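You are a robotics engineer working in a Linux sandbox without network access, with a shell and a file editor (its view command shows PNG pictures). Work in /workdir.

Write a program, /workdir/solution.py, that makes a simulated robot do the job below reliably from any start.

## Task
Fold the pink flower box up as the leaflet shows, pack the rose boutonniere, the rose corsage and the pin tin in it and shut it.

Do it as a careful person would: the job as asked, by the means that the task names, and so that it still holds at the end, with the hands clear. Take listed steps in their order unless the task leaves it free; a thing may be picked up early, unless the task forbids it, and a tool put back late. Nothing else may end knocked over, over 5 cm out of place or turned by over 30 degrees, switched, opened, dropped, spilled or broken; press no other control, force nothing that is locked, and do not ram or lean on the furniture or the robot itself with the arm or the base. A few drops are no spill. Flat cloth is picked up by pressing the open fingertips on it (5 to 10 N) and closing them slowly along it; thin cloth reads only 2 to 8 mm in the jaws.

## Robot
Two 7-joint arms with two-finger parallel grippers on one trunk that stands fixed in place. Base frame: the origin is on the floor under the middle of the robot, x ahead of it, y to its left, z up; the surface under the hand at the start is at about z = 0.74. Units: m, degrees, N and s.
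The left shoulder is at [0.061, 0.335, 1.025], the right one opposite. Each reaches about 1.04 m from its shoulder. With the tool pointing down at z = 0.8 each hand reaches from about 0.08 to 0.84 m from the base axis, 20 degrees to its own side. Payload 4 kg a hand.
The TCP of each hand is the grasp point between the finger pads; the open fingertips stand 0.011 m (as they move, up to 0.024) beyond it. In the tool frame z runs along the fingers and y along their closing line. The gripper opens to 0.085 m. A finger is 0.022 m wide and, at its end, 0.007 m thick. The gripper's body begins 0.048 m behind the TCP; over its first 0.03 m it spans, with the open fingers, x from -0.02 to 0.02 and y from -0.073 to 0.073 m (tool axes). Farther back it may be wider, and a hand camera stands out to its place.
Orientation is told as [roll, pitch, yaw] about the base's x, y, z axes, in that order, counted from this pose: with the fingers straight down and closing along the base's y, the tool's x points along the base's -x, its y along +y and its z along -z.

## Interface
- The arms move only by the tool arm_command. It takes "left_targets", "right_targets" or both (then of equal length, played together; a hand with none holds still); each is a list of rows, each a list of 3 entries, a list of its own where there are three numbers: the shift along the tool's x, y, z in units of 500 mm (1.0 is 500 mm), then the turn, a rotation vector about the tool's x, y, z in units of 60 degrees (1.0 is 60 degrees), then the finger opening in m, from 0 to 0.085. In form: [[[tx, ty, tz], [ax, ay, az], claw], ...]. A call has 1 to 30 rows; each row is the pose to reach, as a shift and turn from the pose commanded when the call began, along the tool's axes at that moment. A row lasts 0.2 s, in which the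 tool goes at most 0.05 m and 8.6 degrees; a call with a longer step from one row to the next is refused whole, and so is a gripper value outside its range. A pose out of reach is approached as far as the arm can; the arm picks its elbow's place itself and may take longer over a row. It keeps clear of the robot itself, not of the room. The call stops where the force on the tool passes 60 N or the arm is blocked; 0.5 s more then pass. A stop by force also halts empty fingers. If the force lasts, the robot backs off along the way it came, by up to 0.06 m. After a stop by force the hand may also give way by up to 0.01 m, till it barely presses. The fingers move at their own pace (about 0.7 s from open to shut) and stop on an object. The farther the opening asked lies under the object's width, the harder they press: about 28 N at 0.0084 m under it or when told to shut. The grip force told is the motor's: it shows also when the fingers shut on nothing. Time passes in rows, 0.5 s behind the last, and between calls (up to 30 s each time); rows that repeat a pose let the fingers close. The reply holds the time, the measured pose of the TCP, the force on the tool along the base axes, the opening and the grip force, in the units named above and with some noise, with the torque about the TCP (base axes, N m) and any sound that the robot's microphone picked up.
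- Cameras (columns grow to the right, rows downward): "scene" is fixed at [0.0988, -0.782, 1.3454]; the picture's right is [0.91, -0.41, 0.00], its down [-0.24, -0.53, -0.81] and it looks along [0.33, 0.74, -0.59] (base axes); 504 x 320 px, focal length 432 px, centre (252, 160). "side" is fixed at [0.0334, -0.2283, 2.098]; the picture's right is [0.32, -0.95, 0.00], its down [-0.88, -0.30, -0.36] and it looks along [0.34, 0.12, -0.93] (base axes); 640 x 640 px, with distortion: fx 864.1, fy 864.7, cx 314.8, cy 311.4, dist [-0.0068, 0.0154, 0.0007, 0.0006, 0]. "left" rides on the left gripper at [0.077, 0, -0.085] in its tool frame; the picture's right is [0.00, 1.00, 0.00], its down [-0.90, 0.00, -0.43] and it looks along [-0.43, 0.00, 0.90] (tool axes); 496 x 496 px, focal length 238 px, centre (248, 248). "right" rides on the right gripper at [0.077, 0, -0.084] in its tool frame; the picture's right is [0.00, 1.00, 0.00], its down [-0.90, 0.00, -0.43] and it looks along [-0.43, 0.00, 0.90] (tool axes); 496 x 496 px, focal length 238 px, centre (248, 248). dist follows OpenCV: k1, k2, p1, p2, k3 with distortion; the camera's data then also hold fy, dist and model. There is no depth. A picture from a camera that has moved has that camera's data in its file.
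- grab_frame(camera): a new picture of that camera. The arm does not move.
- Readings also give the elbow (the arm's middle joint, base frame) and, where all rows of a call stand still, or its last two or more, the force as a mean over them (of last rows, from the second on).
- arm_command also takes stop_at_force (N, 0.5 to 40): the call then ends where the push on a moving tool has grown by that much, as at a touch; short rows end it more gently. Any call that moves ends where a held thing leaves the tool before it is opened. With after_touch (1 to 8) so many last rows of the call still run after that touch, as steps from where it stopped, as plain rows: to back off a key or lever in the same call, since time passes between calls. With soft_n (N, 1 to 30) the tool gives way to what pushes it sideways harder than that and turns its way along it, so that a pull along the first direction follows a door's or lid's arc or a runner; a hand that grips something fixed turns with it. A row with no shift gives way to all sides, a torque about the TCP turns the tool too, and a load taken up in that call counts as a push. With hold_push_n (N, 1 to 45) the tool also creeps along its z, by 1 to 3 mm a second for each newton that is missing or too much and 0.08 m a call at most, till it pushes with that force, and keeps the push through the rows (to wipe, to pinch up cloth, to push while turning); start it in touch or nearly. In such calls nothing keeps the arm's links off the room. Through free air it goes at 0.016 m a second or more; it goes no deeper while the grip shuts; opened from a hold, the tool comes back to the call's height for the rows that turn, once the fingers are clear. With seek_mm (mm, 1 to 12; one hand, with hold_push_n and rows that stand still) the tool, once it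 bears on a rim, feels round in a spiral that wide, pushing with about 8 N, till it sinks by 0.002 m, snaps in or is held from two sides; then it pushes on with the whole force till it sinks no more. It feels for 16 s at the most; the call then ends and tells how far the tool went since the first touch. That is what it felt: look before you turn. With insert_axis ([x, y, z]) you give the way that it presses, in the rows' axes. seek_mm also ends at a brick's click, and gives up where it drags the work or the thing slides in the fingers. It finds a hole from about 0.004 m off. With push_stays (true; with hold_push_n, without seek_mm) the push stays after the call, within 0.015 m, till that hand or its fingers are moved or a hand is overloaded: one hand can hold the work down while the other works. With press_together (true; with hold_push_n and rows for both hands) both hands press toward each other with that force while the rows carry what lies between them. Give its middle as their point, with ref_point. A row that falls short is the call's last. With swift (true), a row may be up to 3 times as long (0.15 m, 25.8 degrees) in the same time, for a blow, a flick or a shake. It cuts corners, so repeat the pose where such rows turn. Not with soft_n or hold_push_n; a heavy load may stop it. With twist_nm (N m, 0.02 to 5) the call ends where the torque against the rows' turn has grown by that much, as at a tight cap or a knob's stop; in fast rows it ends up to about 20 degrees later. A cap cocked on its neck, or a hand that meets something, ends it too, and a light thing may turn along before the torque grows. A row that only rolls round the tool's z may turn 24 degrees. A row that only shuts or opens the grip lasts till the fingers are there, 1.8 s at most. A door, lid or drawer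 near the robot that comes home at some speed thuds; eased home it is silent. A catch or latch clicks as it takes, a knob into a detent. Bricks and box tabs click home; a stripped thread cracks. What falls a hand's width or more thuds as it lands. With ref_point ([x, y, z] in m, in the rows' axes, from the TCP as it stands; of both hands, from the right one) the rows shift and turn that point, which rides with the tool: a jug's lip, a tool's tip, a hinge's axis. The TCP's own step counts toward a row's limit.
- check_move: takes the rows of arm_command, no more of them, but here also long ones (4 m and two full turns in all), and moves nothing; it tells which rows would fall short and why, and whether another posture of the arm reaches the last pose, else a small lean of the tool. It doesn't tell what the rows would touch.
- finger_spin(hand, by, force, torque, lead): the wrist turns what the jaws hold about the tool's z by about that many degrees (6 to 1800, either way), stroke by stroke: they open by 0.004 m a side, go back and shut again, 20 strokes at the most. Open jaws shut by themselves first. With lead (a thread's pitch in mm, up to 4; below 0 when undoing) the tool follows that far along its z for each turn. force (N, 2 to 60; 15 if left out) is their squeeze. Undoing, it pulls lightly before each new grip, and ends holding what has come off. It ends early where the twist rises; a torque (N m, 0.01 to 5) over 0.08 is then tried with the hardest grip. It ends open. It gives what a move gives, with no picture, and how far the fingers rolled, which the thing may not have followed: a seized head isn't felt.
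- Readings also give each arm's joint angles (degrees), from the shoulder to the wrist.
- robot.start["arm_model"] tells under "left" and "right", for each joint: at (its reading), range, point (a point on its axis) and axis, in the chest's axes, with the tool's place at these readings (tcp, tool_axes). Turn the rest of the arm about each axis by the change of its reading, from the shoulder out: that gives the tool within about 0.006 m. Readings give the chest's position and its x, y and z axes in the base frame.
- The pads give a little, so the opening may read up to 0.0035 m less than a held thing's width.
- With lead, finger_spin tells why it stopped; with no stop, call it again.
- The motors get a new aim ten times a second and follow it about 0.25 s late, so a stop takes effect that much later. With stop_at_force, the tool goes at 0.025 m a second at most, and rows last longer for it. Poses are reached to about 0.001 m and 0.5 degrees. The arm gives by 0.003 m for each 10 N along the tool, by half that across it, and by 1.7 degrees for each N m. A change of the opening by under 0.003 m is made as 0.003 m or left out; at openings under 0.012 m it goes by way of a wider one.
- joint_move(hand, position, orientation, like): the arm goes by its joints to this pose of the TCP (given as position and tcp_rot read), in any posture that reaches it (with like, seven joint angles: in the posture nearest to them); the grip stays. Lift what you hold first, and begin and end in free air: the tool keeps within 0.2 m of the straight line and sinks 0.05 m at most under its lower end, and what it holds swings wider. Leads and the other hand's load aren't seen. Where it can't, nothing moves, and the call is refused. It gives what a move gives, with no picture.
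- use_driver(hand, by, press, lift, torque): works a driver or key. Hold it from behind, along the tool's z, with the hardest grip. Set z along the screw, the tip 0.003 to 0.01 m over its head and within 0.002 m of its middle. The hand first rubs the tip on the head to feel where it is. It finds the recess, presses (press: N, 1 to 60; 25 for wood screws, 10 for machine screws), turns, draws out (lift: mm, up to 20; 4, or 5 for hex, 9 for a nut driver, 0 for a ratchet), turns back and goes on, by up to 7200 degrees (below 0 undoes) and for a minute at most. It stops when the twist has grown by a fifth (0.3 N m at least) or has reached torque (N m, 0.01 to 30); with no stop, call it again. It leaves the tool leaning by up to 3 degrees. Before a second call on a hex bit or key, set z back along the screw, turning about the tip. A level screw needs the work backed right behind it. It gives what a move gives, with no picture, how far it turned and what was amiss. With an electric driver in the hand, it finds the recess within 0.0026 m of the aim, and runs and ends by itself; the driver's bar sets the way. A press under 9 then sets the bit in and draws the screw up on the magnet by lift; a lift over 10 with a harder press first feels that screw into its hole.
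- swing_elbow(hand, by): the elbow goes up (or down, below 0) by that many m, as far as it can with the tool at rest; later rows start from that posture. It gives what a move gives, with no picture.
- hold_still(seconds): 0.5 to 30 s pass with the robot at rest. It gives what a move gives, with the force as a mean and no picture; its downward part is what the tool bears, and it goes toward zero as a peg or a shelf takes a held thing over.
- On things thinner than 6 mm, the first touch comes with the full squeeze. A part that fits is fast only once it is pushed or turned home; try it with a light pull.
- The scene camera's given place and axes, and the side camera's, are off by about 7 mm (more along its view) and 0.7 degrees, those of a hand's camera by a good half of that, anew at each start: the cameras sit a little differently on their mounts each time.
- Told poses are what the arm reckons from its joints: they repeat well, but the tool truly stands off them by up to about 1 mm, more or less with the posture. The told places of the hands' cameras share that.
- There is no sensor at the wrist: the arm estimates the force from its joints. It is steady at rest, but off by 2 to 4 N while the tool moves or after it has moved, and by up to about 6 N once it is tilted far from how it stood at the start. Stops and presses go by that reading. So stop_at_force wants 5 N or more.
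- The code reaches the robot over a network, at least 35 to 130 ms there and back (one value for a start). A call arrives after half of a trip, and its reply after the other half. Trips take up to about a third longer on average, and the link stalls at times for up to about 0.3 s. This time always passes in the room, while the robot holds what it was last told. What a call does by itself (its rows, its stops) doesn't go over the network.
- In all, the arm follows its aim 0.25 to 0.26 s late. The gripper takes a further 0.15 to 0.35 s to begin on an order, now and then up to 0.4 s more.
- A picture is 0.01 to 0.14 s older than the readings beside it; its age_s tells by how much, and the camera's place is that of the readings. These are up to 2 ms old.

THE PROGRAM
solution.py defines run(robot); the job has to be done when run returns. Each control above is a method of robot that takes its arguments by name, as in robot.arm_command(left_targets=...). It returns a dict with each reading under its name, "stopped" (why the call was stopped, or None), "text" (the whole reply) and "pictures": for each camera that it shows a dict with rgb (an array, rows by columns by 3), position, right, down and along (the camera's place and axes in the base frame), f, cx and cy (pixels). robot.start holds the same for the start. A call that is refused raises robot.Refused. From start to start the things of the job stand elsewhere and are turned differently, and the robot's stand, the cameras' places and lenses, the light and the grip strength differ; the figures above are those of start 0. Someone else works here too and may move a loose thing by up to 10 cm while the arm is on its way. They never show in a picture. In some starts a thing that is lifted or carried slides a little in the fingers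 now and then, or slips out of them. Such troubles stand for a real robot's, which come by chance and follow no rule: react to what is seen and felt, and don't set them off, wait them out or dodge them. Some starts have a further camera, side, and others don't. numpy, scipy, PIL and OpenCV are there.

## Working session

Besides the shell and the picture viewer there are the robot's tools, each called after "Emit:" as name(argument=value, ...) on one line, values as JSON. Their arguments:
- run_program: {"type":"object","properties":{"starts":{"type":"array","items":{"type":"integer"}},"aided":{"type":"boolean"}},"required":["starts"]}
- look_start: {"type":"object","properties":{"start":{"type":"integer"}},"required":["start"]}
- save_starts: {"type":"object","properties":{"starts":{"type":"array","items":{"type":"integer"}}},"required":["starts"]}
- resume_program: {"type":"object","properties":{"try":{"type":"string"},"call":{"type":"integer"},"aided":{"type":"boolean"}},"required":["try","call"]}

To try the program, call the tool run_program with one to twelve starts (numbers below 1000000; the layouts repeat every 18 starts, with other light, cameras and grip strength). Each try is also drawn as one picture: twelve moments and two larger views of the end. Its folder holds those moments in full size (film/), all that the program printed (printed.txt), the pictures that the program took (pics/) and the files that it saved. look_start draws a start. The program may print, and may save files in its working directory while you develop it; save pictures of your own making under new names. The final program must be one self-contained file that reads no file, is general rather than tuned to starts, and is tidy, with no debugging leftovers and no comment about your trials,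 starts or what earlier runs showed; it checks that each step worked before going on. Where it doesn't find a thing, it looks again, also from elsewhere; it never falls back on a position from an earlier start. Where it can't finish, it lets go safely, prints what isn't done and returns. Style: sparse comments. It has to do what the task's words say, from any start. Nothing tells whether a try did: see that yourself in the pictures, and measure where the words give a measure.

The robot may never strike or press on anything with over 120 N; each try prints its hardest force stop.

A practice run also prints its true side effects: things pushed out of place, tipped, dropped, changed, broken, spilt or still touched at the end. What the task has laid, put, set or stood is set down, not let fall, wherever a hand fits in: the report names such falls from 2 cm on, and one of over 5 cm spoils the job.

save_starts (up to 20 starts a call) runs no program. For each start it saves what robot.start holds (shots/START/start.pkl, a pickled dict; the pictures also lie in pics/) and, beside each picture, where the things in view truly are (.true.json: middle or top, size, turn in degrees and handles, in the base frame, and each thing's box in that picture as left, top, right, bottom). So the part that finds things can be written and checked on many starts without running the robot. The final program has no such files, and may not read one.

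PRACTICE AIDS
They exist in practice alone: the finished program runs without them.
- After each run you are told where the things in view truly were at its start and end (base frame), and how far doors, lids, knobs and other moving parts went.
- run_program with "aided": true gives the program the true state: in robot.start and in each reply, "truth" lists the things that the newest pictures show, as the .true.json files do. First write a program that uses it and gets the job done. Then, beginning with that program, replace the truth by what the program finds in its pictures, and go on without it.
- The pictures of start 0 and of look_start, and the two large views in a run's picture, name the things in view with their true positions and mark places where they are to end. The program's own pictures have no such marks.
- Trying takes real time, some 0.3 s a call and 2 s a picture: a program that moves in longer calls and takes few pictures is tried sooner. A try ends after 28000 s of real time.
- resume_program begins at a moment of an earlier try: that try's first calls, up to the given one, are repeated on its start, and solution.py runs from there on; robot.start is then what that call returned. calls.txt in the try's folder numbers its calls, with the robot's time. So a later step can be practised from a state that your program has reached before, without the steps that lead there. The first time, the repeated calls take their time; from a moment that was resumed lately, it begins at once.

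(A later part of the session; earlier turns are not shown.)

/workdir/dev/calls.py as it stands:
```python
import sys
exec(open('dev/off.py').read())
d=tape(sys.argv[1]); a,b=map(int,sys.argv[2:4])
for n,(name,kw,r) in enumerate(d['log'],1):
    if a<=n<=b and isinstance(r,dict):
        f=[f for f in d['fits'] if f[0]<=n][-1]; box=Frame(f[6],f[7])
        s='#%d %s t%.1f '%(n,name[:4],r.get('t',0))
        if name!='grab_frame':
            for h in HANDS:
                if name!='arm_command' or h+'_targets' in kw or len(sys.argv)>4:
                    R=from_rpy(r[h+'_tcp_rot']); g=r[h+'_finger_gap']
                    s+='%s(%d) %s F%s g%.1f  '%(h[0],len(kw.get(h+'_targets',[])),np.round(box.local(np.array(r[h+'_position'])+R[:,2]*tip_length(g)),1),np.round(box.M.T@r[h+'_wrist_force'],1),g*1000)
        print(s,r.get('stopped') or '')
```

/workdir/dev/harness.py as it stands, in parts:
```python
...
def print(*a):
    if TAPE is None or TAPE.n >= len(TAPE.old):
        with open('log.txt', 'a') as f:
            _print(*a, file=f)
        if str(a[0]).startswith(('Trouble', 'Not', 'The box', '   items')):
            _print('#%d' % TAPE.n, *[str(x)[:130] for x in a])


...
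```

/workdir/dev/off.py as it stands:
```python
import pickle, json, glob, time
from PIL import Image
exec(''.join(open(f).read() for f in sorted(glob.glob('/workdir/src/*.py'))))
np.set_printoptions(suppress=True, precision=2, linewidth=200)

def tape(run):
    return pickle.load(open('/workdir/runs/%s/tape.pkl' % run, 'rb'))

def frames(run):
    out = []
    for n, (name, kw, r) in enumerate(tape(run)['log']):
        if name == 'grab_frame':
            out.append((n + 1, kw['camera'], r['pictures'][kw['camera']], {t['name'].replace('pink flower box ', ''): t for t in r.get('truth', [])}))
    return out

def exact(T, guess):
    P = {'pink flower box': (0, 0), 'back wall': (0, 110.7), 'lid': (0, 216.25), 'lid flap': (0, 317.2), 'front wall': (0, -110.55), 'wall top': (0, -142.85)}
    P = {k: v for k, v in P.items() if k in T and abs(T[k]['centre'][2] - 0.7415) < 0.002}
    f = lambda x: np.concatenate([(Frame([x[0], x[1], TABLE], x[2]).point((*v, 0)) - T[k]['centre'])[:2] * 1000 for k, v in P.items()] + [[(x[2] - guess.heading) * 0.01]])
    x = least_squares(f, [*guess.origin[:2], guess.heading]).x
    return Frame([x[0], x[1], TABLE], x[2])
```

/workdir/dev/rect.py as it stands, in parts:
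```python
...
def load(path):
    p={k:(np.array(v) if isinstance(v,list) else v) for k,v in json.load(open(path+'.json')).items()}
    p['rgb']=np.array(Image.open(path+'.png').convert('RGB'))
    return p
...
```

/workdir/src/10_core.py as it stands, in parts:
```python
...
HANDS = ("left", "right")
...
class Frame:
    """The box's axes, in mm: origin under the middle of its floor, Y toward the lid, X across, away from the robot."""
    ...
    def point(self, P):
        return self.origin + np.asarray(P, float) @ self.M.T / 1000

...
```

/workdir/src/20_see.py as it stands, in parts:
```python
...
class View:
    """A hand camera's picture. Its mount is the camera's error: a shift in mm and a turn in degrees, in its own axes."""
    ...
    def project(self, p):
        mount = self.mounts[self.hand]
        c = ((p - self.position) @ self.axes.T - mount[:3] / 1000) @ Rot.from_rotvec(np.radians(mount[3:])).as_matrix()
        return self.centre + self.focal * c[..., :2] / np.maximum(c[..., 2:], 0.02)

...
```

Emit:
run_program(starts=[4,22,40,58,76,94,112,130], aided=true)

```text
start 4: the program ran to its end; ended at 70 s after 32 calls; force stops 0; side effects: none; picture: runs/043_start4/film.png
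truly, at the start (base frame, m): pink flower box middle [0.4, -0.045, 0.741], turned -1.0 degrees; rose boutonniere middle [0.478, -0.348, 0.753], turned 6.0 degrees; pink flower box inside top [0.4, -0.044, 0.743], turned -1.0 degrees; rose corsage middle [0.573, 0.391, 0.755], turned 154.0 degrees; pin tin middle [0.27, -0.434, 0.75], turned -97.0 degrees; pink flower box back wall middle [0.403, 0.065, 0.741], turned to -0.0 degrees (shut 90.0, open 0.0); pink flower box right back ear middle [0.518, 0.059, 0.741], turned to 0.0 degrees (shut 90.0, open 0.0); pink flower box lid middle [0.406, 0.171, 0.741], turned to 0.0 degrees (shut 90.0, open 0.0); pink flower box right lid wing middle [0.51, 0.172, 0.741], turned to 0.0 degrees (shut 90.0, open 0.0); pink flower box right side middle [0.516, -0.048, 0.741], turned to -0.0 degrees (shut 90.0, open 0.0); pink flower box inner wall middle [0.396, -0.22, 0.741], turned to -0.0 degrees (shut 90.0, open 0.0); flower box leaflet middle [0.719, 0.076, 0.873], turned -93.0 degrees; pink flower box left back ear middle [0.288, 0.065, 0.741], turned to 0.0 degrees (shut 90.0, open 0.0); pink flower box wall top middle [0.397, -0.188, 0.741], turned to -0.0 degrees (shut 90.0, open 0.0); pink flower box left lid wing middle [0.301, 0.177, 0.741], turned to 0.0 degrees (shut 90.0, open 0.0); pink flower box left side middle [0.285, -0.042, 0.741], turned to -0.0 degrees (shut 90.0, open 0.0)
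truly, at the end (base frame, m): pink flower box middle [0.4, -0.045, 0.741], turned -1.0 degrees; rose boutonniere middle [0.48, -0.348, 0.753], turned 6.0 degrees; pink flower box inside top [0.4, -0.044, 0.743], turned -1.0 degrees; rose corsage middle [0.573, 0.391, 0.755], turned 154.0 degrees; pin tin middle [0.27, -0.434, 0.75], turned -97.0 degrees; pink flower box inner wall middle [0.396, -0.22, 0.741], turned to -0.0 degrees (shut 90.0, open 0.0); pink flower box wall top middle [0.397, -0.188, 0.741], turned to -0.0 degrees (shut 90.0, open 0.0); pink flower box right front ear middle [0.513, -0.156, 0.741], turned to -0.0 degrees (shut 90.0, open 0.0); pink flower box lid flap middle [0.408, 0.272, 0.741], turned to 0.0 degrees (shut 90.0, open 0.0); pink flower box front wall middle [0.397, -0.156, 0.741], turned to -0.0 degrees (shut 90.0, open 0.0); pink flower box right lid wing middle [0.51, 0.172, 0.741], turned to 0.0 degrees (shut 90.0, open 0.0); pink flower box left front ear middle [0.282, -0.15, 0.741], turned to -0.0 degrees (shut 90.0, open 0.0); pink flower box lid middle [0.406, 0.171, 0.741], turned to 0.0 degrees (shut 90.0, open 0.0); pink flower box right side middle [0.516, -0.048, 0.741], turned to -0.0 degrees (shut 90.0, open 0.0); flower box leaflet middle [0.719, 0.076, 0.873], turned -93.0 degrees; pink flower box right back ear middle [0.518, 0.059, 0.741], turned to 0.0 degrees (shut 90.0, open 0.0)
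truly, parts that move: pink flower box back wall turns from 90 (shut) to 0 (open) degrees: -0 at the start, -0 to -0 on the way, -0 at the end; pink flower box right back ear turns from 90 (shut) to 0 (open) degrees: 0 at the start, 0 to 0 on the way, 0 at the end; pink flower box lid turns from 90 (shut) to 0 (open) degrees: 0 at the start, 0 to 0 on the way, 0 at the end; pink flower box right lid wing turns from 90 (shut) to 0 (open) degrees: 0 at the start, 0 to 0 on the way, 0 at the end; pink flower box right side turns from 90 (shut) to 0 (open) degrees: -0 at the start, -0 to -0 on the way, -0 at the end; pink flower box inner wall turns from 90 (shut) to 0 (open) degrees: -0 at the start, -0 to -0 on the way, -0 at the end; pink flower box left back ear turns from 90 (shut) to 0 (open) degrees: 0 at the start, 0 to 0 on the way, 0 at the end; pink flower box wall top turns from 90 (shut) to 0 (open) degrees: -0 at the start, -0 to -0 on the way, -0 at the end
shut force [23.8, 23.8]
rose boutonniere -16.5 12 18.0/0.1 14.9/0.1 12.0/0.0 12.0 [0.478, -0.348, 0.753] 3
rose corsage 0 41 47.2/0.0 44.4/0.0 41.6/0.4 41.6 [0.573, 0.391, 0.815] 0
#32 The box is folded, packed and shut.

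start 22: the program ran to its end; ended at 69 s after 32 calls; force stops 0; side effects: none; picture: runs/043_start22/film.png
truly, at the start (base frame, m): pink flower box middle [0.4, -0.046, 0.741], turned -1.0 degrees; rose boutonniere middle [0.478, -0.348, 0.753], turned 6.0 degrees; pink flower box inside top [0.4, -0.044, 0.743], turned -1.0 degrees; rose corsage middle [0.573, 0.391, 0.755], turned 154.0 degrees; pin tin middle [0.27, -0.434, 0.75], turned -97.0 degrees; pink flower box inner wall middle [0.396, -0.221, 0.741], turned to -0.0 degrees (shut 90.0, open 0.0); pink flower box back wall middle [0.403, 0.065, 0.741], turned to -0.0 degrees (shut 90.0, open 0.0); pink flower box right back ear middle [0.518, 0.059, 0.741], turned to 0.0 degrees (shut 90.0, open 0.0); pink flower box lid middle [0.406, 0.171, 0.741], turned to 0.0 degrees (shut 90.0, open 0.0); pink flower box wall top middle [0.396, -0.189, 0.741], turned to -0.0 degrees (shut 90.0, open 0.0); pink flower box right lid wing middle [0.51, 0.171, 0.741], turned to 0.0 degrees (shut 90.0, open 0.0); pink flower box right front ear middle [0.513, -0.156, 0.741], turned to -0.0 degrees (shut 90.0, open 0.0); pink flower box front wall middle [0.397, -0.156, 0.741], turned to -0.0 degrees (shut 90.0, open 0.0); flower box leaflet middle [0.719, 0.076, 0.873], turned -93.0 degrees; pink flower box right side middle [0.516, -0.049, 0.741], turned to -0.0 degrees (shut 90.0, open 0.0); pink flower box left back ear middle [0.288, 0.065, 0.741], turned to 0.0 degrees (shut 90.0, open 0.0)
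truly, at the end (base frame, m): pink flower box middle [0.4, -0.046, 0.741], turned -1.0 degrees; rose boutonniere middle [0.479, -0.348, 0.753], turned 7.0 degrees; pink flower box inside top [0.4, -0.044, 0.743], turned -1.0 degrees; rose corsage middle [0.572, 0.388, 0.755], turned 157.0 degrees; pin tin middle [0.27, -0.434, 0.75], turned -97.0 degrees; pink flower box inner wall middle [0.396, -0.221, 0.741], turned to -0.0 degrees (shut 90.0, open 0.0); pink flower box wall top middle [0.396, -0.189, 0.741], turned to -0.0 degrees (shut 90.0, open 0.0); pink flower box right front ear middle [0.513, -0.156, 0.741], turned to -0.0 degrees (shut 90.0, open 0.0); pink flower box lid flap middle [0.408, 0.271, 0.741], turned to 0.0 degrees (shut 90.0, open 0.0); pink flower box front wall middle [0.397, -0.156, 0.741], turned to -0.0 degrees (shut 90.0, open 0.0); pink flower box right lid wing middle [0.51, 0.171, 0.741], turned to 0.0 degrees (shut 90.0, open 0.0); pink flower box left front ear middle [0.282, -0.15, 0.741], turned to -0.0 degrees (shut 90.0, open 0.0); pink flower box lid middle [0.406, 0.171, 0.741], turned to 0.0 degrees (shut 90.0, open 0.0); pink flower box right side middle [0.516, -0.049, 0.741], turned to -0.0 degrees (shut 90.0, open 0.0); flower box leaflet middle [0.719, 0.076, 0.873], turned -93.0 degrees; pink flower box right back ear middle [0.518, 0.059, 0.741], turned to 0.0 degrees (shut 90.0, open 0.0)
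truly, parts that move: pink flower box inner wall turns from 90 (shut) to 0 (open) degrees: -0 at the start, -0 to -0 on the way, -0 at the end; pink flower box back wall turns from 90 (shut) to 0 (open) degrees: -0 at the start, -0 to -0 on the way, -0 at the end; pink flower box right back ear turns from 90 (shut) to 0 (open) degrees: 0 at the start, 0 to 0 on the way, 0 at the end; pink flower box lid turns from 90 (shut) to 0 (open) degrees: 0 at the start, 0 to 0 on the way, 0 at the end; pink flower box wall top turns from 90 (shut) to 0 (open) degrees: -0 at the start, -0 to -0 on the way, -0 at the end; pink flower box right lid wing turns from 90 (shut) to 0 (open) degrees: 0 at the start, 0 to 0 on the way, 0 at the end; pink flower box right front ear turns from 90 (shut) to 0 (open) degrees: -0 at the start, -0 to -0 on the way, -0 at the end; pink flower box front wall turns from 90 (shut) to 0 (open) degrees: -0 at the start, -0 to -0 on the way, -0 at the end
shut force [18.1, 25.5]
rose boutonniere -16.5 11.5 18.0/0.0 14.8/0.0 12.1/0.0 12.1 [0.478, -0.349, 0.753] 3
rose corsage 0 40 46.7/0.1 42.8/0.0 40.8/1.0 39.9 [0.573, 0.391, 0.755] 0
#32 The box is folded, packed and shut.

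start 40: the program ran to its end; ended at 67 s after 33 calls; force stops 0; side effects: none; picture: runs/043_start40/film.png
truly, at the start (base frame, m): pink flower box middle [0.4, -0.045, 0.741], turned -1.0 degrees; rose boutonniere middle [0.478, -0.348, 0.753], turned 6.0 degrees; pink flower box inside top [0.4, -0.044, 0.743], turned -1.0 degrees; rose corsage middle [0.573, 0.391, 0.755], turned 154.0 degrees; pin tin middle [0.27, -0.434, 0.75], turned -97.0 degrees; pink flower box back wall middle [0.403, 0.065, 0.741], turned to -0.0 degrees (shut 90.0, open 0.0); pink flower box right back ear middle [0.518, 0.059, 0.741], turned to 0.0 degrees (shut 90.0, open 0.0); pink flower box lid middle [0.406, 0.171, 0.741], turned to 0.0 degrees (shut 90.0, open 0.0); pink flower box right lid wing middle [0.51, 0.172, 0.741], turned to 0.0 degrees (shut 90.0, open 0.0); pink flower box right side middle [0.516, -0.048, 0.741], turned to -0.0 degrees (shut 90.0, open 0.0); pink flower box left back ear middle [0.288, 0.065, 0.741], turned to 0.0 degrees (shut 90.0, open 0.0); flower box leaflet middle [0.719, 0.076, 0.873], turned -93.0 degrees; pink flower box left lid wing middle [0.301, 0.177, 0.741], turned to 0.0 degrees (shut 90.0, open 0.0); pink flower box lid flap middle [0.408, 0.272, 0.741], turned to 0.0 degrees (shut 90.0, open 0.0); pink flower box left side middle [0.285, -0.042, 0.741], turned to -0.0 degrees (shut 90.0, open 0.0); pink flower box inner wall middle [0.396, -0.22, 0.741], turned to -0.0 degrees (shut 90.0, open 0.0)
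truly, at the end (base frame, m): pink flower box middle [0.4, -0.045, 0.741], turned -1.0 degrees; rose boutonniere middle [0.478, -0.348, 0.753], turned 6.0 degrees; pink flower box inside top [0.4, -0.044, 0.743], turned -1.0 degrees; rose corsage middle [0.573, 0.387, 0.755], turned 154.0 degrees; pin tin middle [0.27, -0.434, 0.75], turned -97.0 degrees; pink flower box inner wall middle [0.396, -0.22, 0.741], turned to -0.0 degrees (shut 90.0, open 0.0); pink flower box wall top middle [0.397, -0.188, 0.741], turned to -0.0 degrees (shut 90.0, open 0.0); pink flower box lid flap middle [0.408, 0.272, 0.741], turned to 0.0 degrees (shut 90.0, open 0.0); pink flower box right front ear middle [0.513, -0.156, 0.741], turned to -0.0 degrees (shut 90.0, open 0.0); pink flower box front wall middle [0.397, -0.156, 0.741], turned to -0.0 degrees (shut 90.0, open 0.0); pink flower box right lid wing middle [0.51, 0.172, 0.741], turned to 0.0 degrees (shut 90.0, open 0.0); pink flower box left front ear middle [0.282, -0.15, 0.741], turned to -0.0 degrees (shut 90.0, open 0.0); pink flower box lid middle [0.406, 0.171, 0.741], turned to 0.0 degrees (shut 90.0, open 0.0); pink flower box right side middle [0.516, -0.048, 0.741], turned to -0.0 degrees (shut 90.0, open 0.0); flower box leaflet middle [0.719, 0.076, 0.873], turned -93.0 degrees; pink flower box right back ear middle [0.518, 0.059, 0.741], turned to 0.0 degrees (shut 90.0, open 0.0)
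truly, parts that move: pink flower box back wall turns from 90 (shut) to 0 (open) degrees: -0 at the start, -0 to -0 on the way, -0 at the end; pink flower box right back ear turns from 90 (shut) to 0 (open) degrees: 0 at the start, 0 to 0 on the way, 0 at the end; pink flower box lid turns from 90 (shut) to 0 (open) degrees: 0 at the start, 0 to 0 on the way, 0 at the end; pink flower box right lid wing turns from 90 (shut) to 0 (open) degrees: 0 at the start, 0 to 0 on the way, 0 at the end; pink flower box right side turns from 90 (shut) to 0 (open) degrees: -0 at the start, -0 to -0 on the way, -0 at the end; pink flower box left back ear turns from 90 (shut) to 0 (open) degrees: 0 at the start, 0 to 0 on the way, 0 at the end; pink flower box left lid wing turns from 90 (shut) to 0 (open) degrees: 0 at the start, 0 to 0 on the way, 0 at the end; pink flower box lid flap turns from 90 (shut) to 0 (open) degrees: 0 at the start, 0 to 0 on the way, 0 at the end
shut force [23.1, 28.4]
rose boutonniere -16.5 11 18.0/0.1 13.9/0.1 11.3/0.8 11.299999999999999 [0.479, -0.348, 0.813] 3
rose corsage 5 40 46.8/0.0 42.7/0.1 41.5/4.8 41.5 [0.574, 0.389, 0.814] 2
#33 The box is folded, packed and shut.

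start 58: the program ran to its end; ended at 68 s after 32 calls; force stops 0; side effects: none; picture: runs/043_start58/film.png
truly, at the start (base frame, m): pink flower box middle [0.4, -0.046, 0.741], turned -1.0 degrees; rose boutonniere middle [0.478, -0.348, 0.753], turned 6.0 degrees; pink flower box inside top [0.4, -0.044, 0.743], turned -1.0 degrees; rose corsage middle [0.573, 0.391, 0.755], turned 154.0 degrees; pin tin middle [0.27, -0.434, 0.75], turned -97.0 degrees; pink flower box inner wall middle [0.396, -0.221, 0.741], turned to -0.0 degrees (shut 90.0, open 0.0); pink flower box back wall middle [0.403, 0.065, 0.741], turned to -0.0 degrees (shut 90.0, open 0.0); pink flower box lid middle [0.406, 0.171, 0.741], turned to 0.0 degrees (shut 90.0, open 0.0); pink flower box right lid wing middle [0.51, 0.171, 0.741], turned to 0.0 degrees (shut 90.0, open 0.0); pink flower box right back ear middle [0.518, 0.059, 0.741], turned to 0.0 degrees (shut 90.0, open 0.0); pink flower box right front ear middle [0.513, -0.156, 0.741], turned to -0.0 degrees (shut 90.0, open 0.0); pink flower box wall top middle [0.396, -0.189, 0.741], turned to -0.0 degrees (shut 90.0, open 0.0); pink flower box front wall middle [0.397, -0.156, 0.741], turned to -0.0 degrees (shut 90.0, open 0.0); pink flower box left lid wing middle [0.302, 0.177, 0.741], turned to 0.0 degrees (shut 90.0, open 0.0); pink flower box lid flap middle [0.408, 0.271, 0.741], turned to 0.0 degrees (shut 90.0, open 0.0); flower box leaflet middle [0.719, 0.076, 0.873], turned -93.0 degrees
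truly, at the end (base frame, m): pink flower box middle [0.4, -0.046, 0.741], turned -1.0 degrees; rose boutonniere middle [0.478, -0.348, 0.753], turned 5.0 degrees; pink flower box inside top [0.4, -0.044, 0.743], turned -1.0 degrees; rose corsage middle [0.574, 0.39, 0.755], turned 155.0 degrees; pin tin middle [0.27, -0.434, 0.75], turned -97.0 degrees; pink flower box inner wall middle [0.396, -0.221, 0.741], turned to -0.0 degrees (shut 90.0, open 0.0); pink flower box wall top middle [0.396, -0.189, 0.741], turned to -0.0 degrees (shut 90.0, open 0.0); pink flower box lid flap middle [0.408, 0.271, 0.741], turned to 0.0 degrees (shut 90.0, open 0.0); pink flower box right front ear middle [0.513, -0.156, 0.741], turned to -0.0 degrees (shut 90.0, open 0.0); pink flower box front wall middle [0.397, -0.156, 0.741], turned to -0.0 degrees (shut 90.0, open 0.0); pink flower box right lid wing middle [0.51, 0.171, 0.741], turned to 0.0 degrees (shut 90.0, open 0.0); pink flower box left front ear middle [0.282, -0.15, 0.741], turned to -0.0 degrees (shut 90.0, open 0.0); pink flower box lid middle [0.406, 0.171, 0.741], turned to 0.0 degrees (shut 90.0, open 0.0); pink flower box right side middle [0.516, -0.049, 0.741], turned to -0.0 degrees (shut 90.0, open 0.0); flower box leaflet middle [0.719, 0.076, 0.873], turned -93.0 degrees; pink flower box right back ear middle [0.518, 0.059, 0.741], turned to 0.0 degrees (shut 90.0, open 0.0)
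truly, parts that move: pink flower box inner wall turns from 90 (shut) to 0 (open) degrees: -0 at the start, -0 to -0 on the way, -0 at the end; pink flower box back wall turns from 90 (shut) to 0 (open) degrees: -0 at the start, -0 to -0 on the way, -0 at the end; pink flower box lid turns from 90 (shut) to 0 (open) degrees: 0 at the start, 0 to 0 on the way, 0 at the end; pink flower box right lid wing turns from 90 (shut) to 0 (open) degrees: 0 at the start, 0 to 0 on the way, 0 at the end; pink flower box right back ear turns from 90 (shut) to 0 (open) degrees: 0 at the start, 0 to 0 on the way, 0 at the end; pink flower box right front ear turns from 90 (shut) to 0 (open) degrees: -0 at the start, -0 to -0 on the way, -0 at the end; pink flower box wall top turns from 90 (shut) to 0 (open) degrees: -0 at the start, -0 to -0 on the way, -0 at the end; pink flower box front wall turns from 90 (shut) to 0 (open) degrees: -0 at the start, -0 to -0 on the way, -0 at the end
shut force [19.9, 19.9]
rose boutonniere -16.5 10.5 16.8/0.1 14.0/0.0 11.5/0.6 11.5 [0.479, -0.348, 0.814] 2
rose corsage 9 39 45.2/0.0 43.2/1.7 41.5/7.1 41.5 [0.573, 0.39, 0.814] 0
#32 The box is folded, packed and shut.

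start 76: the program ran to its end; ended at 68 s after 32 calls; force stops 0; side effects: none; picture: runs/043_start76/film.png
truly, at the start (base frame, m): pink flower box middle [0.4, -0.045, 0.741], turned -1.0 degrees; rose boutonniere middle [0.478, -0.348, 0.753], turned 6.0 degrees; pink flower box inside top [0.4, -0.044, 0.743], turned -1.0 degrees; rose corsage middle [0.573, 0.391, 0.755], turned 154.0 degrees; pin tin middle [0.27, -0.434, 0.75], turned -97.0 degrees; flower box leaflet middle [0.719, 0.076, 0.873], turned -93.0 degrees; pink flower box right back ear middle [0.518, 0.059, 0.741], turned to 0.0 degrees (shut 90.0, open 0.0); pink flower box right lid wing middle [0.51, 0.172, 0.741], turned to 0.0 degrees (shut 90.0, open 0.0); pink flower box right side middle [0.516, -0.048, 0.741], turned to -0.0 degrees (shut 90.0, open 0.0); pink flower box back wall middle [0.403, 0.065, 0.741], turned to -0.0 degrees (shut 90.0, open 0.0); pink flower box lid middle [0.406, 0.171, 0.741], turned to 0.0 degrees (shut 90.0, open 0.0); pink flower box inner wall middle [0.396, -0.22, 0.741], turned to -0.0 degrees (shut 90.0, open 0.0); pink flower box wall top middle [0.397, -0.188, 0.741], turned to -0.0 degrees (shut 90.0, open 0.0); pink flower box right front ear middle [0.513, -0.156, 0.741], turned to -0.0 degrees (shut 90.0, open 0.0); pink flower box lid flap middle [0.408, 0.272, 0.741], turned to 0.0 degrees (shut 90.0, open 0.0); pink flower box left back ear middle [0.288, 0.065, 0.741], turned to 0.0 degrees (shut 90.0, open 0.0)
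truly, at the end (base frame, m): pink flower box middle [0.4, -0.045, 0.741], turned -1.0 degrees; rose boutonniere middle [0.478, -0.348, 0.753], turned 6.0 degrees; pink flower box inside top [0.4, -0.044, 0.743], turned -1.0 degrees; rose corsage middle [0.572, 0.389, 0.755], turned 156.0 degrees; pin tin middle [0.27, -0.434, 0.75], turned -97.0 degrees; pink flower box inner wall middle [0.396, -0.22, 0.741], turned to -0.0 degrees (shut 90.0, open 0.0); pink flower box wall top middle [0.397, -0.188, 0.741], turned to -0.0 degrees (shut 90.0, open 0.0); pink flower box lid flap middle [0.408, 0.272, 0.741], turned to 0.0 degrees (shut 90.0, open 0.0); pink flower box right front ear middle [0.513, -0.156, 0.741], turned to -0.0 degrees (shut 90.0, open 0.0); pink flower box front wall middle [0.397, -0.156, 0.741], turned to -0.0 degrees (shut 90.0, open 0.0); pink flower box right lid wing middle [0.51, 0.172, 0.741], turned to 0.0 degrees (shut 90.0, open 0.0); pink flower box left front ear middle [0.282, -0.15, 0.741], turned to -0.0 degrees (shut 90.0, open 0.0); pink flower box lid middle [0.406, 0.171, 0.741], turned to 0.0 degrees (shut 90.0, open 0.0); pink flower box right side middle [0.516, -0.048, 0.741], turned to -0.0 degrees (shut 90.0, open 0.0); flower box leaflet middle [0.719, 0.076, 0.873], turned -93.0 degrees; pink flower box right back ear middle [0.518, 0.059, 0.741], turned to 0.0 degrees (shut 90.0, open 0.0)
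truly, parts that move: pink flower box right back ear turns from 90 (shut) to 0 (open) degrees: 0 at the start, 0 to 0 on the way, 0 at the end; pink flower box right lid wing turns from 90 (shut) to 0 (open) degrees: 0 at the start, 0 to 0 on the way, 0 at the end; pink flower box right side turns from 90 (shut) to 0 (open) degrees: -0 at the start, -0 to -0 on the way, -0 at the end; pink flower box back wall turns from 90 (shut) to 0 (open) degrees: -0 at the start, -0 to -0 on the way, -0 at the end; pink flower box lid turns from 90 (shut) to 0 (open) degrees: 0 at the start, 0 to 0 on the way, 0 at the end; pink flower box inner wall turns from 90 (shut) to 0 (open) degrees: -0 at the start, -0 to -0 on the way, -0 at the end; pink flower box wall top turns from 90 (shut) to 0 (open) degrees: -0 at the start, -0 to -0 on the way, -0 at the end; pink flower box right front ear turns from 90 (shut) to 0 (open) degrees: -0 at the start, -0 to -0 on the way, -0 at the end
shut force [22.9, 24.0]
rose boutonniere -16.5 9.5 15.8/0.0 12.9/0.0 10.9/9.7 10.9 [0.479, -0.348, 0.814] 2
rose corsage 5 38 43.9/0.0 41.6/1.2 39.6/4.2 39.6 [0.572, 0.39, 0.813] 3
#32 The box is folded, packed and shut.

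start 94: the program ran to its end; ended at 68 s after 33 calls; force stops 0; side effects: corsage broken; picture: runs/043_start94/film.png
truly, at the start (base frame, m): pink flower box middle [0.4, -0.045, 0.741], turned -1.0 degrees; rose boutonniere middle [0.478, -0.348, 0.753], turned 6.0 degrees; pink flower box inside top [0.4, -0.044, 0.743], turned -1.0 degrees; rose corsage middle [0.573, 0.391, 0.755], turned 154.0 degrees; pin tin middle [0.27, -0.434, 0.75], turned -97.0 degrees; pink flower box inner wall middle [0.396, -0.22, 0.741], turned to -0.0 degrees (shut 90.0, open 0.0); pink flower box back wall middle [0.403, 0.065, 0.741], turned to -0.0 degrees (shut 90.0, open 0.0); pink flower box right back ear middle [0.518, 0.059, 0.741], turned to 0.0 degrees (shut 90.0, open 0.0); pink flower box right front ear middle [0.513, -0.156, 0.741], turned to -0.0 degrees (shut 90.0, open 0.0); pink flower box wall top middle [0.397, -0.188, 0.741], turned to -0.0 degrees (shut 90.0, open 0.0); pink flower box lid middle [0.406, 0.171, 0.741], turned to 0.0 degrees (shut 90.0, open 0.0); pink flower box right lid wing middle [0.51, 0.172, 0.741], turned to 0.0 degrees (shut 90.0, open 0.0); pink flower box right side middle [0.516, -0.048, 0.741], turned to -0.0 degrees (shut 90.0, open 0.0); pink flower box front wall middle [0.397, -0.156, 0.741], turned to -0.0 degrees (shut 90.0, open 0.0); flower box leaflet middle [0.719, 0.076, 0.873], turned -93.0 degrees; pink flower box left back ear middle [0.288, 0.065, 0.741], turned to 0.0 degrees (shut 90.0, open 0.0)
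truly, at the end (base frame, m): pink flower box middle [0.4, -0.045, 0.741], turned -1.0 degrees; rose boutonniere middle [0.479, -0.348, 0.753], turned 6.0 degrees; pink flower box inside top [0.4, -0.044, 0.743], turned -1.0 degrees; rose corsage middle [0.574, 0.39, 0.755], turned 158.0 degrees; pin tin middle [0.27, -0.434, 0.75], turned -97.0 degrees; pink flower box inner wall middle [0.396, -0.22, 0.741], turned to -0.0 degrees (shut 90.0, open 0.0); pink flower box wall top middle [0.397, -0.188, 0.741], turned to -0.0 degrees (shut 90.0, open 0.0); pink flower box lid flap middle [0.408, 0.272, 0.741], turned to 0.0 degrees (shut 90.0, open 0.0); pink flower box right front ear middle [0.513, -0.156, 0.741], turned to -0.0 degrees (shut 90.0, open 0.0); pink flower box front wall middle [0.397, -0.156, 0.741], turned to -0.0 degrees (shut 90.0, open 0.0); pink flower box right lid wing middle [0.51, 0.172, 0.741], turned to 0.0 degrees (shut 90.0, open 0.0); pink flower box left front ear middle [0.282, -0.15, 0.741], turned to -0.0 degrees (shut 90.0, open 0.0); pink flower box lid middle [0.406, 0.171, 0.741], turned to 0.0 degrees (shut 90.0, open 0.0); pink flower box right side middle [0.516, -0.048, 0.741], turned to -0.0 degrees (shut 90.0, open 0.0); flower box leaflet middle [0.719, 0.076, 0.873], turned -93.0 degrees; pink flower box right back ear middle [0.518, 0.059, 0.741], turned to 0.0 degrees (shut 90.0, open 0.0)
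truly, parts that move: pink flower box inner wall turns from 90 (shut) to 0 (open) degrees: -0 at the start, -0 to -0 on the way, -0 at the end; pink flower box back wall turns from 90 (shut) to 0 (open) degrees: -0 at the start, -0 to -0 on the way, -0 at the end; pink flower box right back ear turns from 90 (shut) to 0 (open) degrees: 0 at the start, 0 to 0 on the way, 0 at the end; pink flower box right front ear turns from 90 (shut) to 0 (open) degrees: -0 at the start, -0 to -0 on the way, -0 at the end; pink flower box wall top turns from 90 (shut) to 0 (open) degrees: -0 at the start, -0 to -0 on the way, -0 at the end; pink flower box lid turns from 90 (shut) to 0 (open) degrees: 0 at the start, 0 to 0 on the way, 0 at the end; pink flower box right lid wing turns from 90 (shut) to 0 (open) degrees: 0 at the start, 0 to 0 on the way, 0 at the end; pink flower box right side turns from 90 (shut) to 0 (open) degrees: -0 at the start, -0 to -0 on the way, -0 at the end
shut force [34.7, 32.9]
rose boutonniere -16.5 11.2 18.0/0.1 14.0/0.1 11.2/1.0 11.2 [0.479, -0.348, 0.814] 3
rose corsage 5 41 47.5/0.0 44.3/0.0 41.8/0.1 41.8 [0.574, 0.39, 0.755] 0
#33 The box is folded, packed and shut.

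start 112: the program ran to its end; ended at 68 s after 32 calls; force stops 0; side effects: none; picture: runs/043_start112/film.png
truly, at the start (base frame, m): pink flower box middle [0.4, -0.045, 0.741], turned -1.0 degrees; rose boutonniere middle [0.478, -0.348, 0.753], turned 6.0 degrees; pink flower box inside top [0.4, -0.044, 0.743], turned -1.0 degrees; rose corsage middle [0.573, 0.391, 0.755], turned 154.0 degrees; pin tin middle [0.27, -0.434, 0.75], turned -97.0 degrees; pink flower box right lid wing middle [0.51, 0.172, 0.741], turned to 0.0 degrees (shut 90.0, open 0.0); flower box leaflet middle [0.719, 0.076, 0.873], turned -93.0 degrees; pink flower box right back ear middle [0.518, 0.059, 0.741], turned to 0.0 degrees (shut 90.0, open 0.0); pink flower box lid middle [0.406, 0.171, 0.741], turned to 0.0 degrees (shut 90.0, open 0.0); pink flower box back wall middle [0.403, 0.065, 0.741], turned to -0.0 degrees (shut 90.0, open 0.0); pink flower box right side middle [0.516, -0.048, 0.741], turned to -0.0 degrees (shut 90.0, open 0.0); pink flower box lid flap middle [0.408, 0.272, 0.741], turned to 0.0 degrees (shut 90.0, open 0.0); pink flower box inner wall middle [0.396, -0.22, 0.741], turned to -0.0 degrees (shut 90.0, open 0.0); pink flower box wall top middle [0.397, -0.188, 0.741], turned to -0.0 degrees (shut 90.0, open 0.0); pink flower box right front ear middle [0.513, -0.156, 0.741], turned to -0.0 degrees (shut 90.0, open 0.0); pink flower box front wall middle [0.397, -0.156, 0.741], turned to -0.0 degrees (shut 90.0, open 0.0)
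truly, at the end (base frame, m): pink flower box middle [0.4, -0.045, 0.741], turned -1.0 degrees; rose boutonniere middle [0.479, -0.348, 0.753], turned 6.0 degrees; pink flower box inside top [0.4, -0.044, 0.743], turned -1.0 degrees; rose corsage middle [0.573, 0.39, 0.755], turned 155.0 degrees; pin tin middle [0.27, -0.434, 0.75], turned -97.0 degrees; pink flower box inner wall middle [0.396, -0.22, 0.741], turned to -0.0 degrees (shut 90.0, open 0.0); pink flower box wall top middle [0.397, -0.188, 0.741], turned to -0.0 degrees (shut 90.0, open 0.0); pink flower box right front ear middle [0.513, -0.156, 0.741], turned to -0.0 degrees (shut 90.0, open 0.0); pink flower box lid flap middle [0.408, 0.272, 0.741], turned to 0.0 degrees (shut 90.0, open 0.0); pink flower box front wall middle [0.397, -0.156, 0.741], turned to -0.0 degrees (shut 90.0, open 0.0); pink flower box right lid wing middle [0.51, 0.172, 0.741], turned to 0.0 degrees (shut 90.0, open 0.0); pink flower box left front ear middle [0.282, -0.15, 0.741], turned to -0.0 degrees (shut 90.0, open 0.0); pink flower box lid middle [0.406, 0.171, 0.741], turned to 0.0 degrees (shut 90.0, open 0.0); pink flower box right side middle [0.516, -0.048, 0.741], turned to -0.0 degrees (shut 90.0, open 0.0); flower box leaflet middle [0.719, 0.076, 0.873], turned -93.0 degrees; pink flower box right back ear middle [0.518, 0.059, 0.741], turned to 0.0 degrees (shut 90.0, open 0.0)
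truly, parts that move: pink flower box right lid wing turns from 90 (shut) to 0 (open) degrees: 0 at the start, 0 to 0 on the way, 0 at the end; pink flower box right back ear turns from 90 (shut) to 0 (open) degrees: 0 at the start, 0 to 0 on the way, 0 at the end; pink flower box lid turns from 90 (shut) to 0 (open) degrees: 0 at the start, 0 to 0 on the way, 0 at the end; pink flower box back wall turns from 90 (shut) to 0 (open) degrees: -0 at the start, -0 to -0 on the way, -0 at the end; pink flower box right side turns from 90 (shut) to 0 (open) degrees: -0 at the start, -0 to -0 on the way, -0 at the end; pink flower box lid flap turns from 90 (shut) to 0 (open) degrees: 0 at the start, 0 to 0 on the way, 0 at the end; pink flower box inner wall turns from 90 (shut) to 0 (open) degrees: -0 at the start, -0 to -0 on the way, -0 at the end; pink flower box wall top turns from 90 (shut) to 0 (open) degrees: -0 at the start, -0 to -0 on the way, -0 at the end
shut force [34.9, 24.4]
rose boutonniere -16.5 8 14.0/0.2 11.2/1.2 10.8/10.4 10.8 [0.478, -0.348, 0.814] 3
rose corsage 0 42 49.2/0.1 44.8/0.1 42.0/0.1 42.0 [0.573, 0.39, 0.755] 0
#32 The box is folded, packed and shut.

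start 130: the program ran to its end; ended at 71 s after 33 calls; force stops 0; side effects: none; picture: runs/043_start130/film.png
truly, at the start (base frame, m): pink flower box middle [0.4, -0.045, 0.741], turned -1.0 degrees; rose boutonniere middle [0.478, -0.348, 0.753], turned 6.0 degrees; pink flower box inside top [0.4, -0.044, 0.743], turned -1.0 degrees; rose corsage middle [0.573, 0.391, 0.755], turned 154.0 degrees; pin tin middle [0.27, -0.434, 0.75], turned -97.0 degrees; pink flower box inner wall middle [0.396, -0.22, 0.741], turned to -0.0 degrees (shut 90.0, open 0.0); pink flower box back wall middle [0.403, 0.065, 0.741], turned to -0.0 degrees (shut 90.0, open 0.0); pink flower box wall top middle [0.397, -0.188, 0.741], turned to -0.0 degrees (shut 90.0, open 0.0); pink flower box left back ear middle [0.288, 0.065, 0.741], turned to 0.0 degrees (shut 90.0, open 0.0); pink flower box right front ear middle [0.513, -0.156, 0.741], turned to -0.0 degrees (shut 90.0, open 0.0); pink flower box lid middle [0.406, 0.171, 0.741], turned to 0.0 degrees (shut 90.0, open 0.0); pink flower box left side middle [0.285, -0.042, 0.741], turned to -0.0 degrees (shut 90.0, open 0.0); pink flower box front wall middle [0.397, -0.156, 0.741], turned to -0.0 degrees (shut 90.0, open 0.0); pink flower box right back ear middle [0.518, 0.059, 0.741], turned to 0.0 degrees (shut 90.0, open 0.0); pink flower box left lid wing middle [0.301, 0.177, 0.741], turned to 0.0 degrees (shut 90.0, open 0.0); pink flower box right side middle [0.516, -0.048, 0.741], turned to -0.0 degrees (shut 90.0, open 0.0)
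truly, at the end (base frame, m): pink flower box middle [0.4, -0.045, 0.741], turned -1.0 degrees; rose boutonniere middle [0.478, -0.348, 0.753], turned 6.0 degrees; pink flower box inside top [0.4, -0.044, 0.743], turned -1.0 degrees; rose corsage middle [0.575, 0.397, 0.755], turned 156.0 degrees; pin tin middle [0.27, -0.434, 0.75], turned -97.0 degrees; pink flower box inner wall middle [0.396, -0.22, 0.741], turned to -0.0 degrees (shut 90.0, open 0.0); pink flower box wall top middle [0.397, -0.188, 0.741], turned to -0.0 degrees (shut 90.0, open 0.0); pink flower box right front ear middle [0.513, -0.156, 0.741], turned to -0.0 degrees (shut 90.0, open 0.0); pink flower box lid flap middle [0.408, 0.272, 0.741], turned to 0.0 degrees (shut 90.0, open 0.0); pink flower box front wall middle [0.397, -0.156, 0.741], turned to -0.0 degrees (shut 90.0, open 0.0); pink flower box right lid wing middle [0.51, 0.172, 0.741], turned to 0.0 degrees (shut 90.0, open 0.0); pink flower box left front ear middle [0.282, -0.15, 0.741], turned to -0.0 degrees (shut 90.0, open 0.0); pink flower box lid middle [0.406, 0.171, 0.741], turned to 0.0 degrees (shut 90.0, open 0.0); pink flower box right side middle [0.516, -0.048, 0.741], turned to -0.0 degrees (shut 90.0, open 0.0); flower box leaflet middle [0.719, 0.076, 0.873], turned -93.0 degrees; pink flower box right back ear middle [0.518, 0.059, 0.741], turned to 0.0 degrees (shut 90.0, open 0.0)
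truly, parts that move: pink flower box inner wall turns from 90 (shut) to 0 (open) degrees: -0 at the start, -0 to -0 on the way, -0 at the end; pink flower box back wall turns from 90 (shut) to 0 (open) degrees: -0 at the start, -0 to -0 on the way, -0 at the end; pink flower box wall top turns from 90 (shut) to 0 (open) degrees: -0 at the start, -0 to -0 on the way, -0 at the end; pink flower box left back ear turns from 90 (shut) to 0 (open) degrees: 0 at the start, 0 to 0 on the way, 0 at the end; pink flower box right front ear turns from 90 (shut) to 0 (open) degrees: -0 at the start, -0 to -0 on the way, -0 at the end; pink flower box lid turns from 90 (shut) to 0 (open) degrees: 0 at the start, 0 to 0 on the way, 0 at the end; pink flower box left side turns from 90 (shut) to 0 (open) degrees: -0 at the start, -0 to -0 on the way, -0 at the end; pink flower box front wall turns from 90 (shut) to 0 (open) degrees: -0 at the start, -0 to -0 on the way, -0 at the end
shut force [31.7, 23.7]
rose boutonniere -16.5 12.4 18.9/0.1 16.0/0.1 12.8/0.2 12.8 [0.478, -0.348, 0.753] 3
rose corsage 0 37 43.2/0.0 40.6/2.1 37.1/1.9 37.1 [0.573, 0.392, 0.812] 0
#33 The box is folded, packed and shut.
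```

```bash
cd /workdir; python3 - <<'E'
exec(open('dev/off.py').read())
ims=[]
for run in ('043_start4','043_start130','042_start76'):
    fr=frames(run)
    for n,cam,p,T in fr[-2:]:
        im=np.asarray(p['rgb'])[200:400,148:348]
        ims.append(cv2.resize(im,(440,440),interpolation=cv2.INTER_CUBIC))
cv2.imwrite('pics/items5.png',np.vstack([np.hstack(ims[0::2]),np.hstack(ims[1::2])])[...,::-1])
E
```

```text
(no output)
```

View /workdir/pics/items5.png

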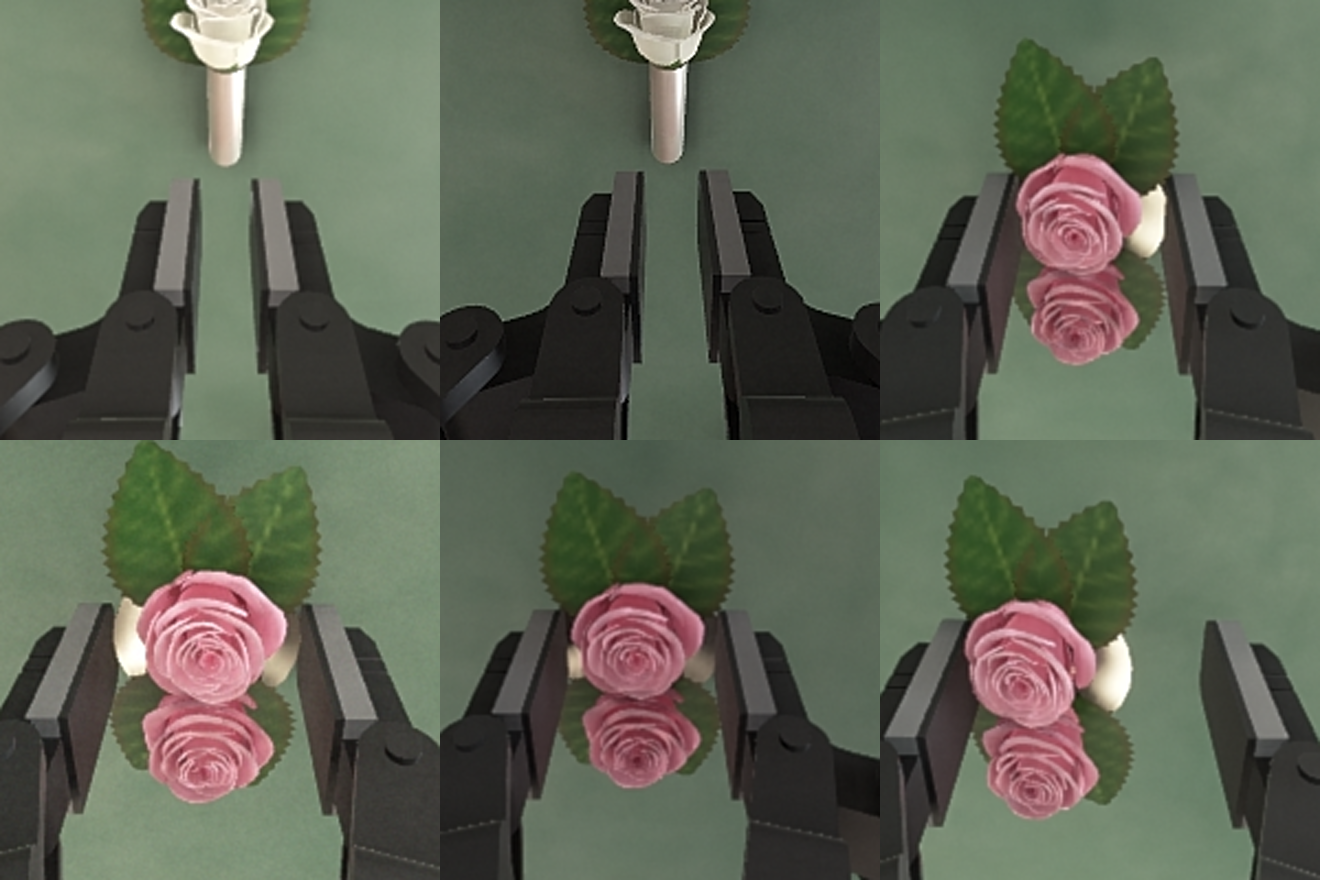

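```bash
cd /workdir; grep -n "packing\|spot\|items\|stopped" runs/034_start17/log.txt | tail -22; python3 dev/calls.py 035_start17 453 459; n=$(grep -o "^#[0-9]* t=[0-9]* packing the rose bout" runs/034_start17/log.txt | cut -d' ' -f1 | tr -d '#'); python3 dev/calls.py 034_start17 $((n+9)) $((n+20)); python3 - <<'E'
import json,glob,numpy as np
for s in range(18):
    T={}
    for f in glob.glob('shots/%d/pics/*.true.json'%s):
        for t in json.load(open(f))['things']: T[t['name']]=t
    o=[]
    for n in ('rose boutonniere','rose corsage','pin tin','flower box leaflet','pink flower box'):
        if n in T:
            c=T[n]['centre']; o.append('%s(%.2f,%.2f)'%(n.split()[-1][:4],c[0],c[1])+(' r%.2f'%np.hypot(c[0]-0.061,abs(c[1])-0.335) if 'box' not in n else ''))
    print(s,*o)
E
```

```text
30:  #190 stopped in row 3 (left hand): the held thing left the tool; the commanded pose is now the measured one
31:Trouble in locking the front wall: stopped in row 3 (left hand): the held thing left the tool; the commanded pose is now the measured one
35:  #223 stopped in row 3 (left hand): the held thing left the tool; the commanded pose is now the measured one
36:Trouble in locking the front wall: stopped in row 3 (left hand): the held thing left the tool; the commanded pose is now the measured one
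62:#411 t=797 packing the rose boutonniere
63:  #415 spot right [ 0.711 -0.295] 1 | T ([0.724, -0.297, 0.753], -3.0, 3)
64:  #419 spot right [ 0.711 -0.294] -2 | T ([0.724, -0.297, 0.753], -3.0, 3)
65:  #426 stopped in row 5 (right hand): the held thing left the tool; the commanded pose is now the measured one
66:Trouble in packing the rose boutonniere: stopped in row 5 (right hand): the held thing left the tool; the commanded pose is now the measured one
68:Trouble in packing the rose boutonniere: the rose boutonniere isn't to be seen
70:Trouble in packing the rose boutonniere: the rose boutonniere isn't to be seen
72:Trouble in packing the rose boutonniere: the rose boutonniere isn't to be seen
73:   items bout [ 35. -36.  31.] t116 cors [ 226. -406.   15.] t0 in [289. 448.  10.] t0
74:Not done: packing the rose boutonniere, packing the rose corsage, packing the pin tin, shutting the lid
#453 arm_ t806.5 l(3) [ 243.4 -399.4   46.1] F[-0.4 -3.1  0.5] g66.0   
#454 arm_ t809.0 l(3) [ 243.3 -399.5    5.4] F[-1.2 -2.8  3. ] g66.0   
#455 arm_ t811.5 l(6) [ 243.3 -399.5    0.5] F[-1.4 -2.3  2.2] g38.7   
#456 arm_ t812.7 l(2) [ 243.4 -400.3   38.9] F[-0.4 -1.3  0.7] g38.7   
#457 arm_ t813.7 l(2) [ 243.9 -399.7   89.1] F[ 0.1 -0.4 -2.1] g38.7   
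#458 arm_ t817.8 l(22) [ 36.3 -54.7  87.6] F[ 0.5 -2.4  0.1] g32.7   stopped in row 18 (left hand): the held thing left the tool; the commanded pose is now the measured one
#459 arm_ t819.0 l(3) [ 35.8 -54.4 158.1] F[ 0.1 -1.7  0.2] g32.7   
#420 arm_ t813.4 r(3) [201.9 357.5  43.1] F[ 1.7 -0.8  1.7] g36.0   
#421 arm_ t815.8 r(3) [202.  357.1   2.1] F[ 0.6 -0.9  0.5] g36.0   
#422 arm_ t818.4 r(6) [202.2 357.2   1.2] F[ 0.2 -0.4  0.8] g10.5   
#423 arm_ t819.4 r(2) [202.1 357.1  39. ] F[ 1.2 -0.7 -0.4] g10.5   
#424 arm_ t821.2 r(6) [201.3 357.  213. ] F[ 0.3 -0.4 -0.5] g10.5   
#425 arm_ t824.8 r(15) [ 32.6  -8.5 214. ] F[ 0.2 -1.6  0.8] g10.5   
#426 arm_ t826.2 r(5) [ 33.3  -7.8 110. ] F[ 1.2 -0.2  0.7] g3.6   stopped in row 5 (right hand): the held thing left the tool; the commanded pose is now the measured one
#427 arm_ t827.4 r(3) [ 32.5  -7.6 179.6] F[-0.3 -0.5 -0.2] g3.6   
#428 arm_ t828.4 r(2) [ 33.2  -8.  236.2] F[ 1.4 -0.9  0. ] g3.6   
#429 arm_ t832.8 r(15) [-81.4 415.5 357.2] F[ 0.4 -0.5  1.9] g3.6   
#430 arm_ t833.8 l(2) [ -64.9 -304.4  356.9] F[-0.3 -3.4  0.1] g0.0   
#431 grab t0.0  
0 bout(0.45,-0.39) r0.39 cors(0.59,0.28) r0.53 tin(0.36,-0.38) r0.30 box(0.46,-0.11)
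1 bout(0.53,-0.24) r0.48 cors(0.67,0.51) r0.63 tin(0.44,-0.27) r0.38 box(0.56,0.03)
2 bout(0.53,-0.34) r0.47 cors(0.58,0.38) r0.52 tin(0.44,-0.34) r0.38 box(0.53,0.01)
3 bout(0.61,-0.34) r0.55 cors(0.55,0.34) r0.49 tin(0.46,-0.37) r0.40 box(0.61,-0.09)
4 bout(0.48,-0.35) r0.42 cors(0.57,0.39) r0.52 tin(0.27,-0.43) r0.23 leaf(0.72,0.08) box(0.40,-0.04)
5 bout(0.64,-0.20) r0.59 cors(0.45,0.42) r0.40 tin(0.41,-0.31) r0.35 leaf(0.75,0.20) box(0.37,0.15)
6 bout(0.38,-0.40) r0.33 cors(0.66,0.31) r0.60 tin(0.47,-0.34) r0.41 box(0.38,-0.12)
7 bout(0.52,-0.28) r0.46 cors(0.49,0.36) r0.43 tin(0.37,-0.37) r0.31 leaf(0.76,-0.11) box(0.40,-0.09)
8 bout(0.52,-0.30) r0.46 cors(0.34,0.39) r0.28 tin(0.30,-0.32) r0.24 leaf(0.69,0.01) box(0.41,-0.05)
9 bout(0.49,-0.49) r0.46 cors(0.32,0.24) r0.28 tin(0.59,-0.46) r0.54 box(0.34,-0.20)
10 bout(0.71,-0.42) r0.66 cors(0.56,0.23) r0.51 tin(0.56,-0.55) r0.54 box(0.51,-0.17)
11 bout(0.56,-0.29) r0.50 cors(0.57,0.36) r0.51 tin(0.58,-0.42) r0.52 box(0.56,-0.05)
12 bout(0.59,-0.24) r0.53 cors(0.46,0.43) r0.41 tin(0.35,-0.44) r0.31 box(0.42,0.05)
13 bout(0.56,-0.39) r0.50 cors(0.46,0.35) r0.40 tin(0.30,-0.38) r0.24 box(0.44,-0.07)
14 bout(0.45,-0.33) r0.39 cors(0.55,0.43) r0.50 tin(0.63,-0.43) r0.57 box(0.58,-0.06)
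15 bout(0.56,-0.30) r0.50 cors(0.78,0.22) r0.73 tin(0.45,-0.35) r0.39 box(0.57,-0.06)
16 bout(0.59,-0.20) r0.55 cors(0.45,0.52) r0.43 tin(0.50,-0.21) r0.45 box(0.53,0.23)
17 bout(0.72,-0.30) r0.66 cors(0.72,0.47) r0.67 tin(0.80,-0.38) r0.74 box(0.61,0.08)
```

```bash
cd /workdir; python3 - <<'E'
exec(open('dev/off.py').read())
ims=[]
sel=[('035_start4',414),('035_start16',444),('034_start17',431),('035_start17',463)]
for run,n0 in sel:
    fr=[f for f in frames(run) if f[0]>=n0]
    print(run,[(f[0],f[1]) for f in fr[:4]])
    n,cam,p,T=fr[0]
    v=View(p,cam,{h:np.zeros(6) for h in HANDS})
    d=tape(run); f=[f for f in d['fits'] if f[0]<=n][-1]; box=Frame(f[6],f[7])
    c=np.int32(v.project(box.point((0,0,10)))); h=int(0.11*238/np.linalg.norm(v.position-box.origin))
    c=np.clip(c,h,495-h)
    crop=lambda a:cv2.resize(a[c[1]-h:c[1]+h,c[0]-h:c[0]+h],(380,380),interpolation=cv2.INTER_CUBIC)
    hue=cv2.applyColorMap(np.uint8(np.clip((v.hue+0.4)/1.0,0,1)*255),cv2.COLORMAP_TURBO)[...,::-1]
    ims.append(np.vstack([crop(np.asarray(p['rgb'])),crop(hue)]))
cv2.imwrite('pics/items6.png',np.hstack(ims)[...,::-1])
E
```

```text
035_start4 [(418, 'right'), (423, 'right'), (424, 'left'), (445, 'right')]
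035_start16 [(444, 'left'), (449, 'left'), (450, 'right'), (454, 'right')]
034_start17 [(431, 'left'), (432, 'right'), (436, 'left'), (437, 'right')]
035_start17 [(463, 'left'), (464, 'right'), (468, 'left'), (469, 'right')]
```

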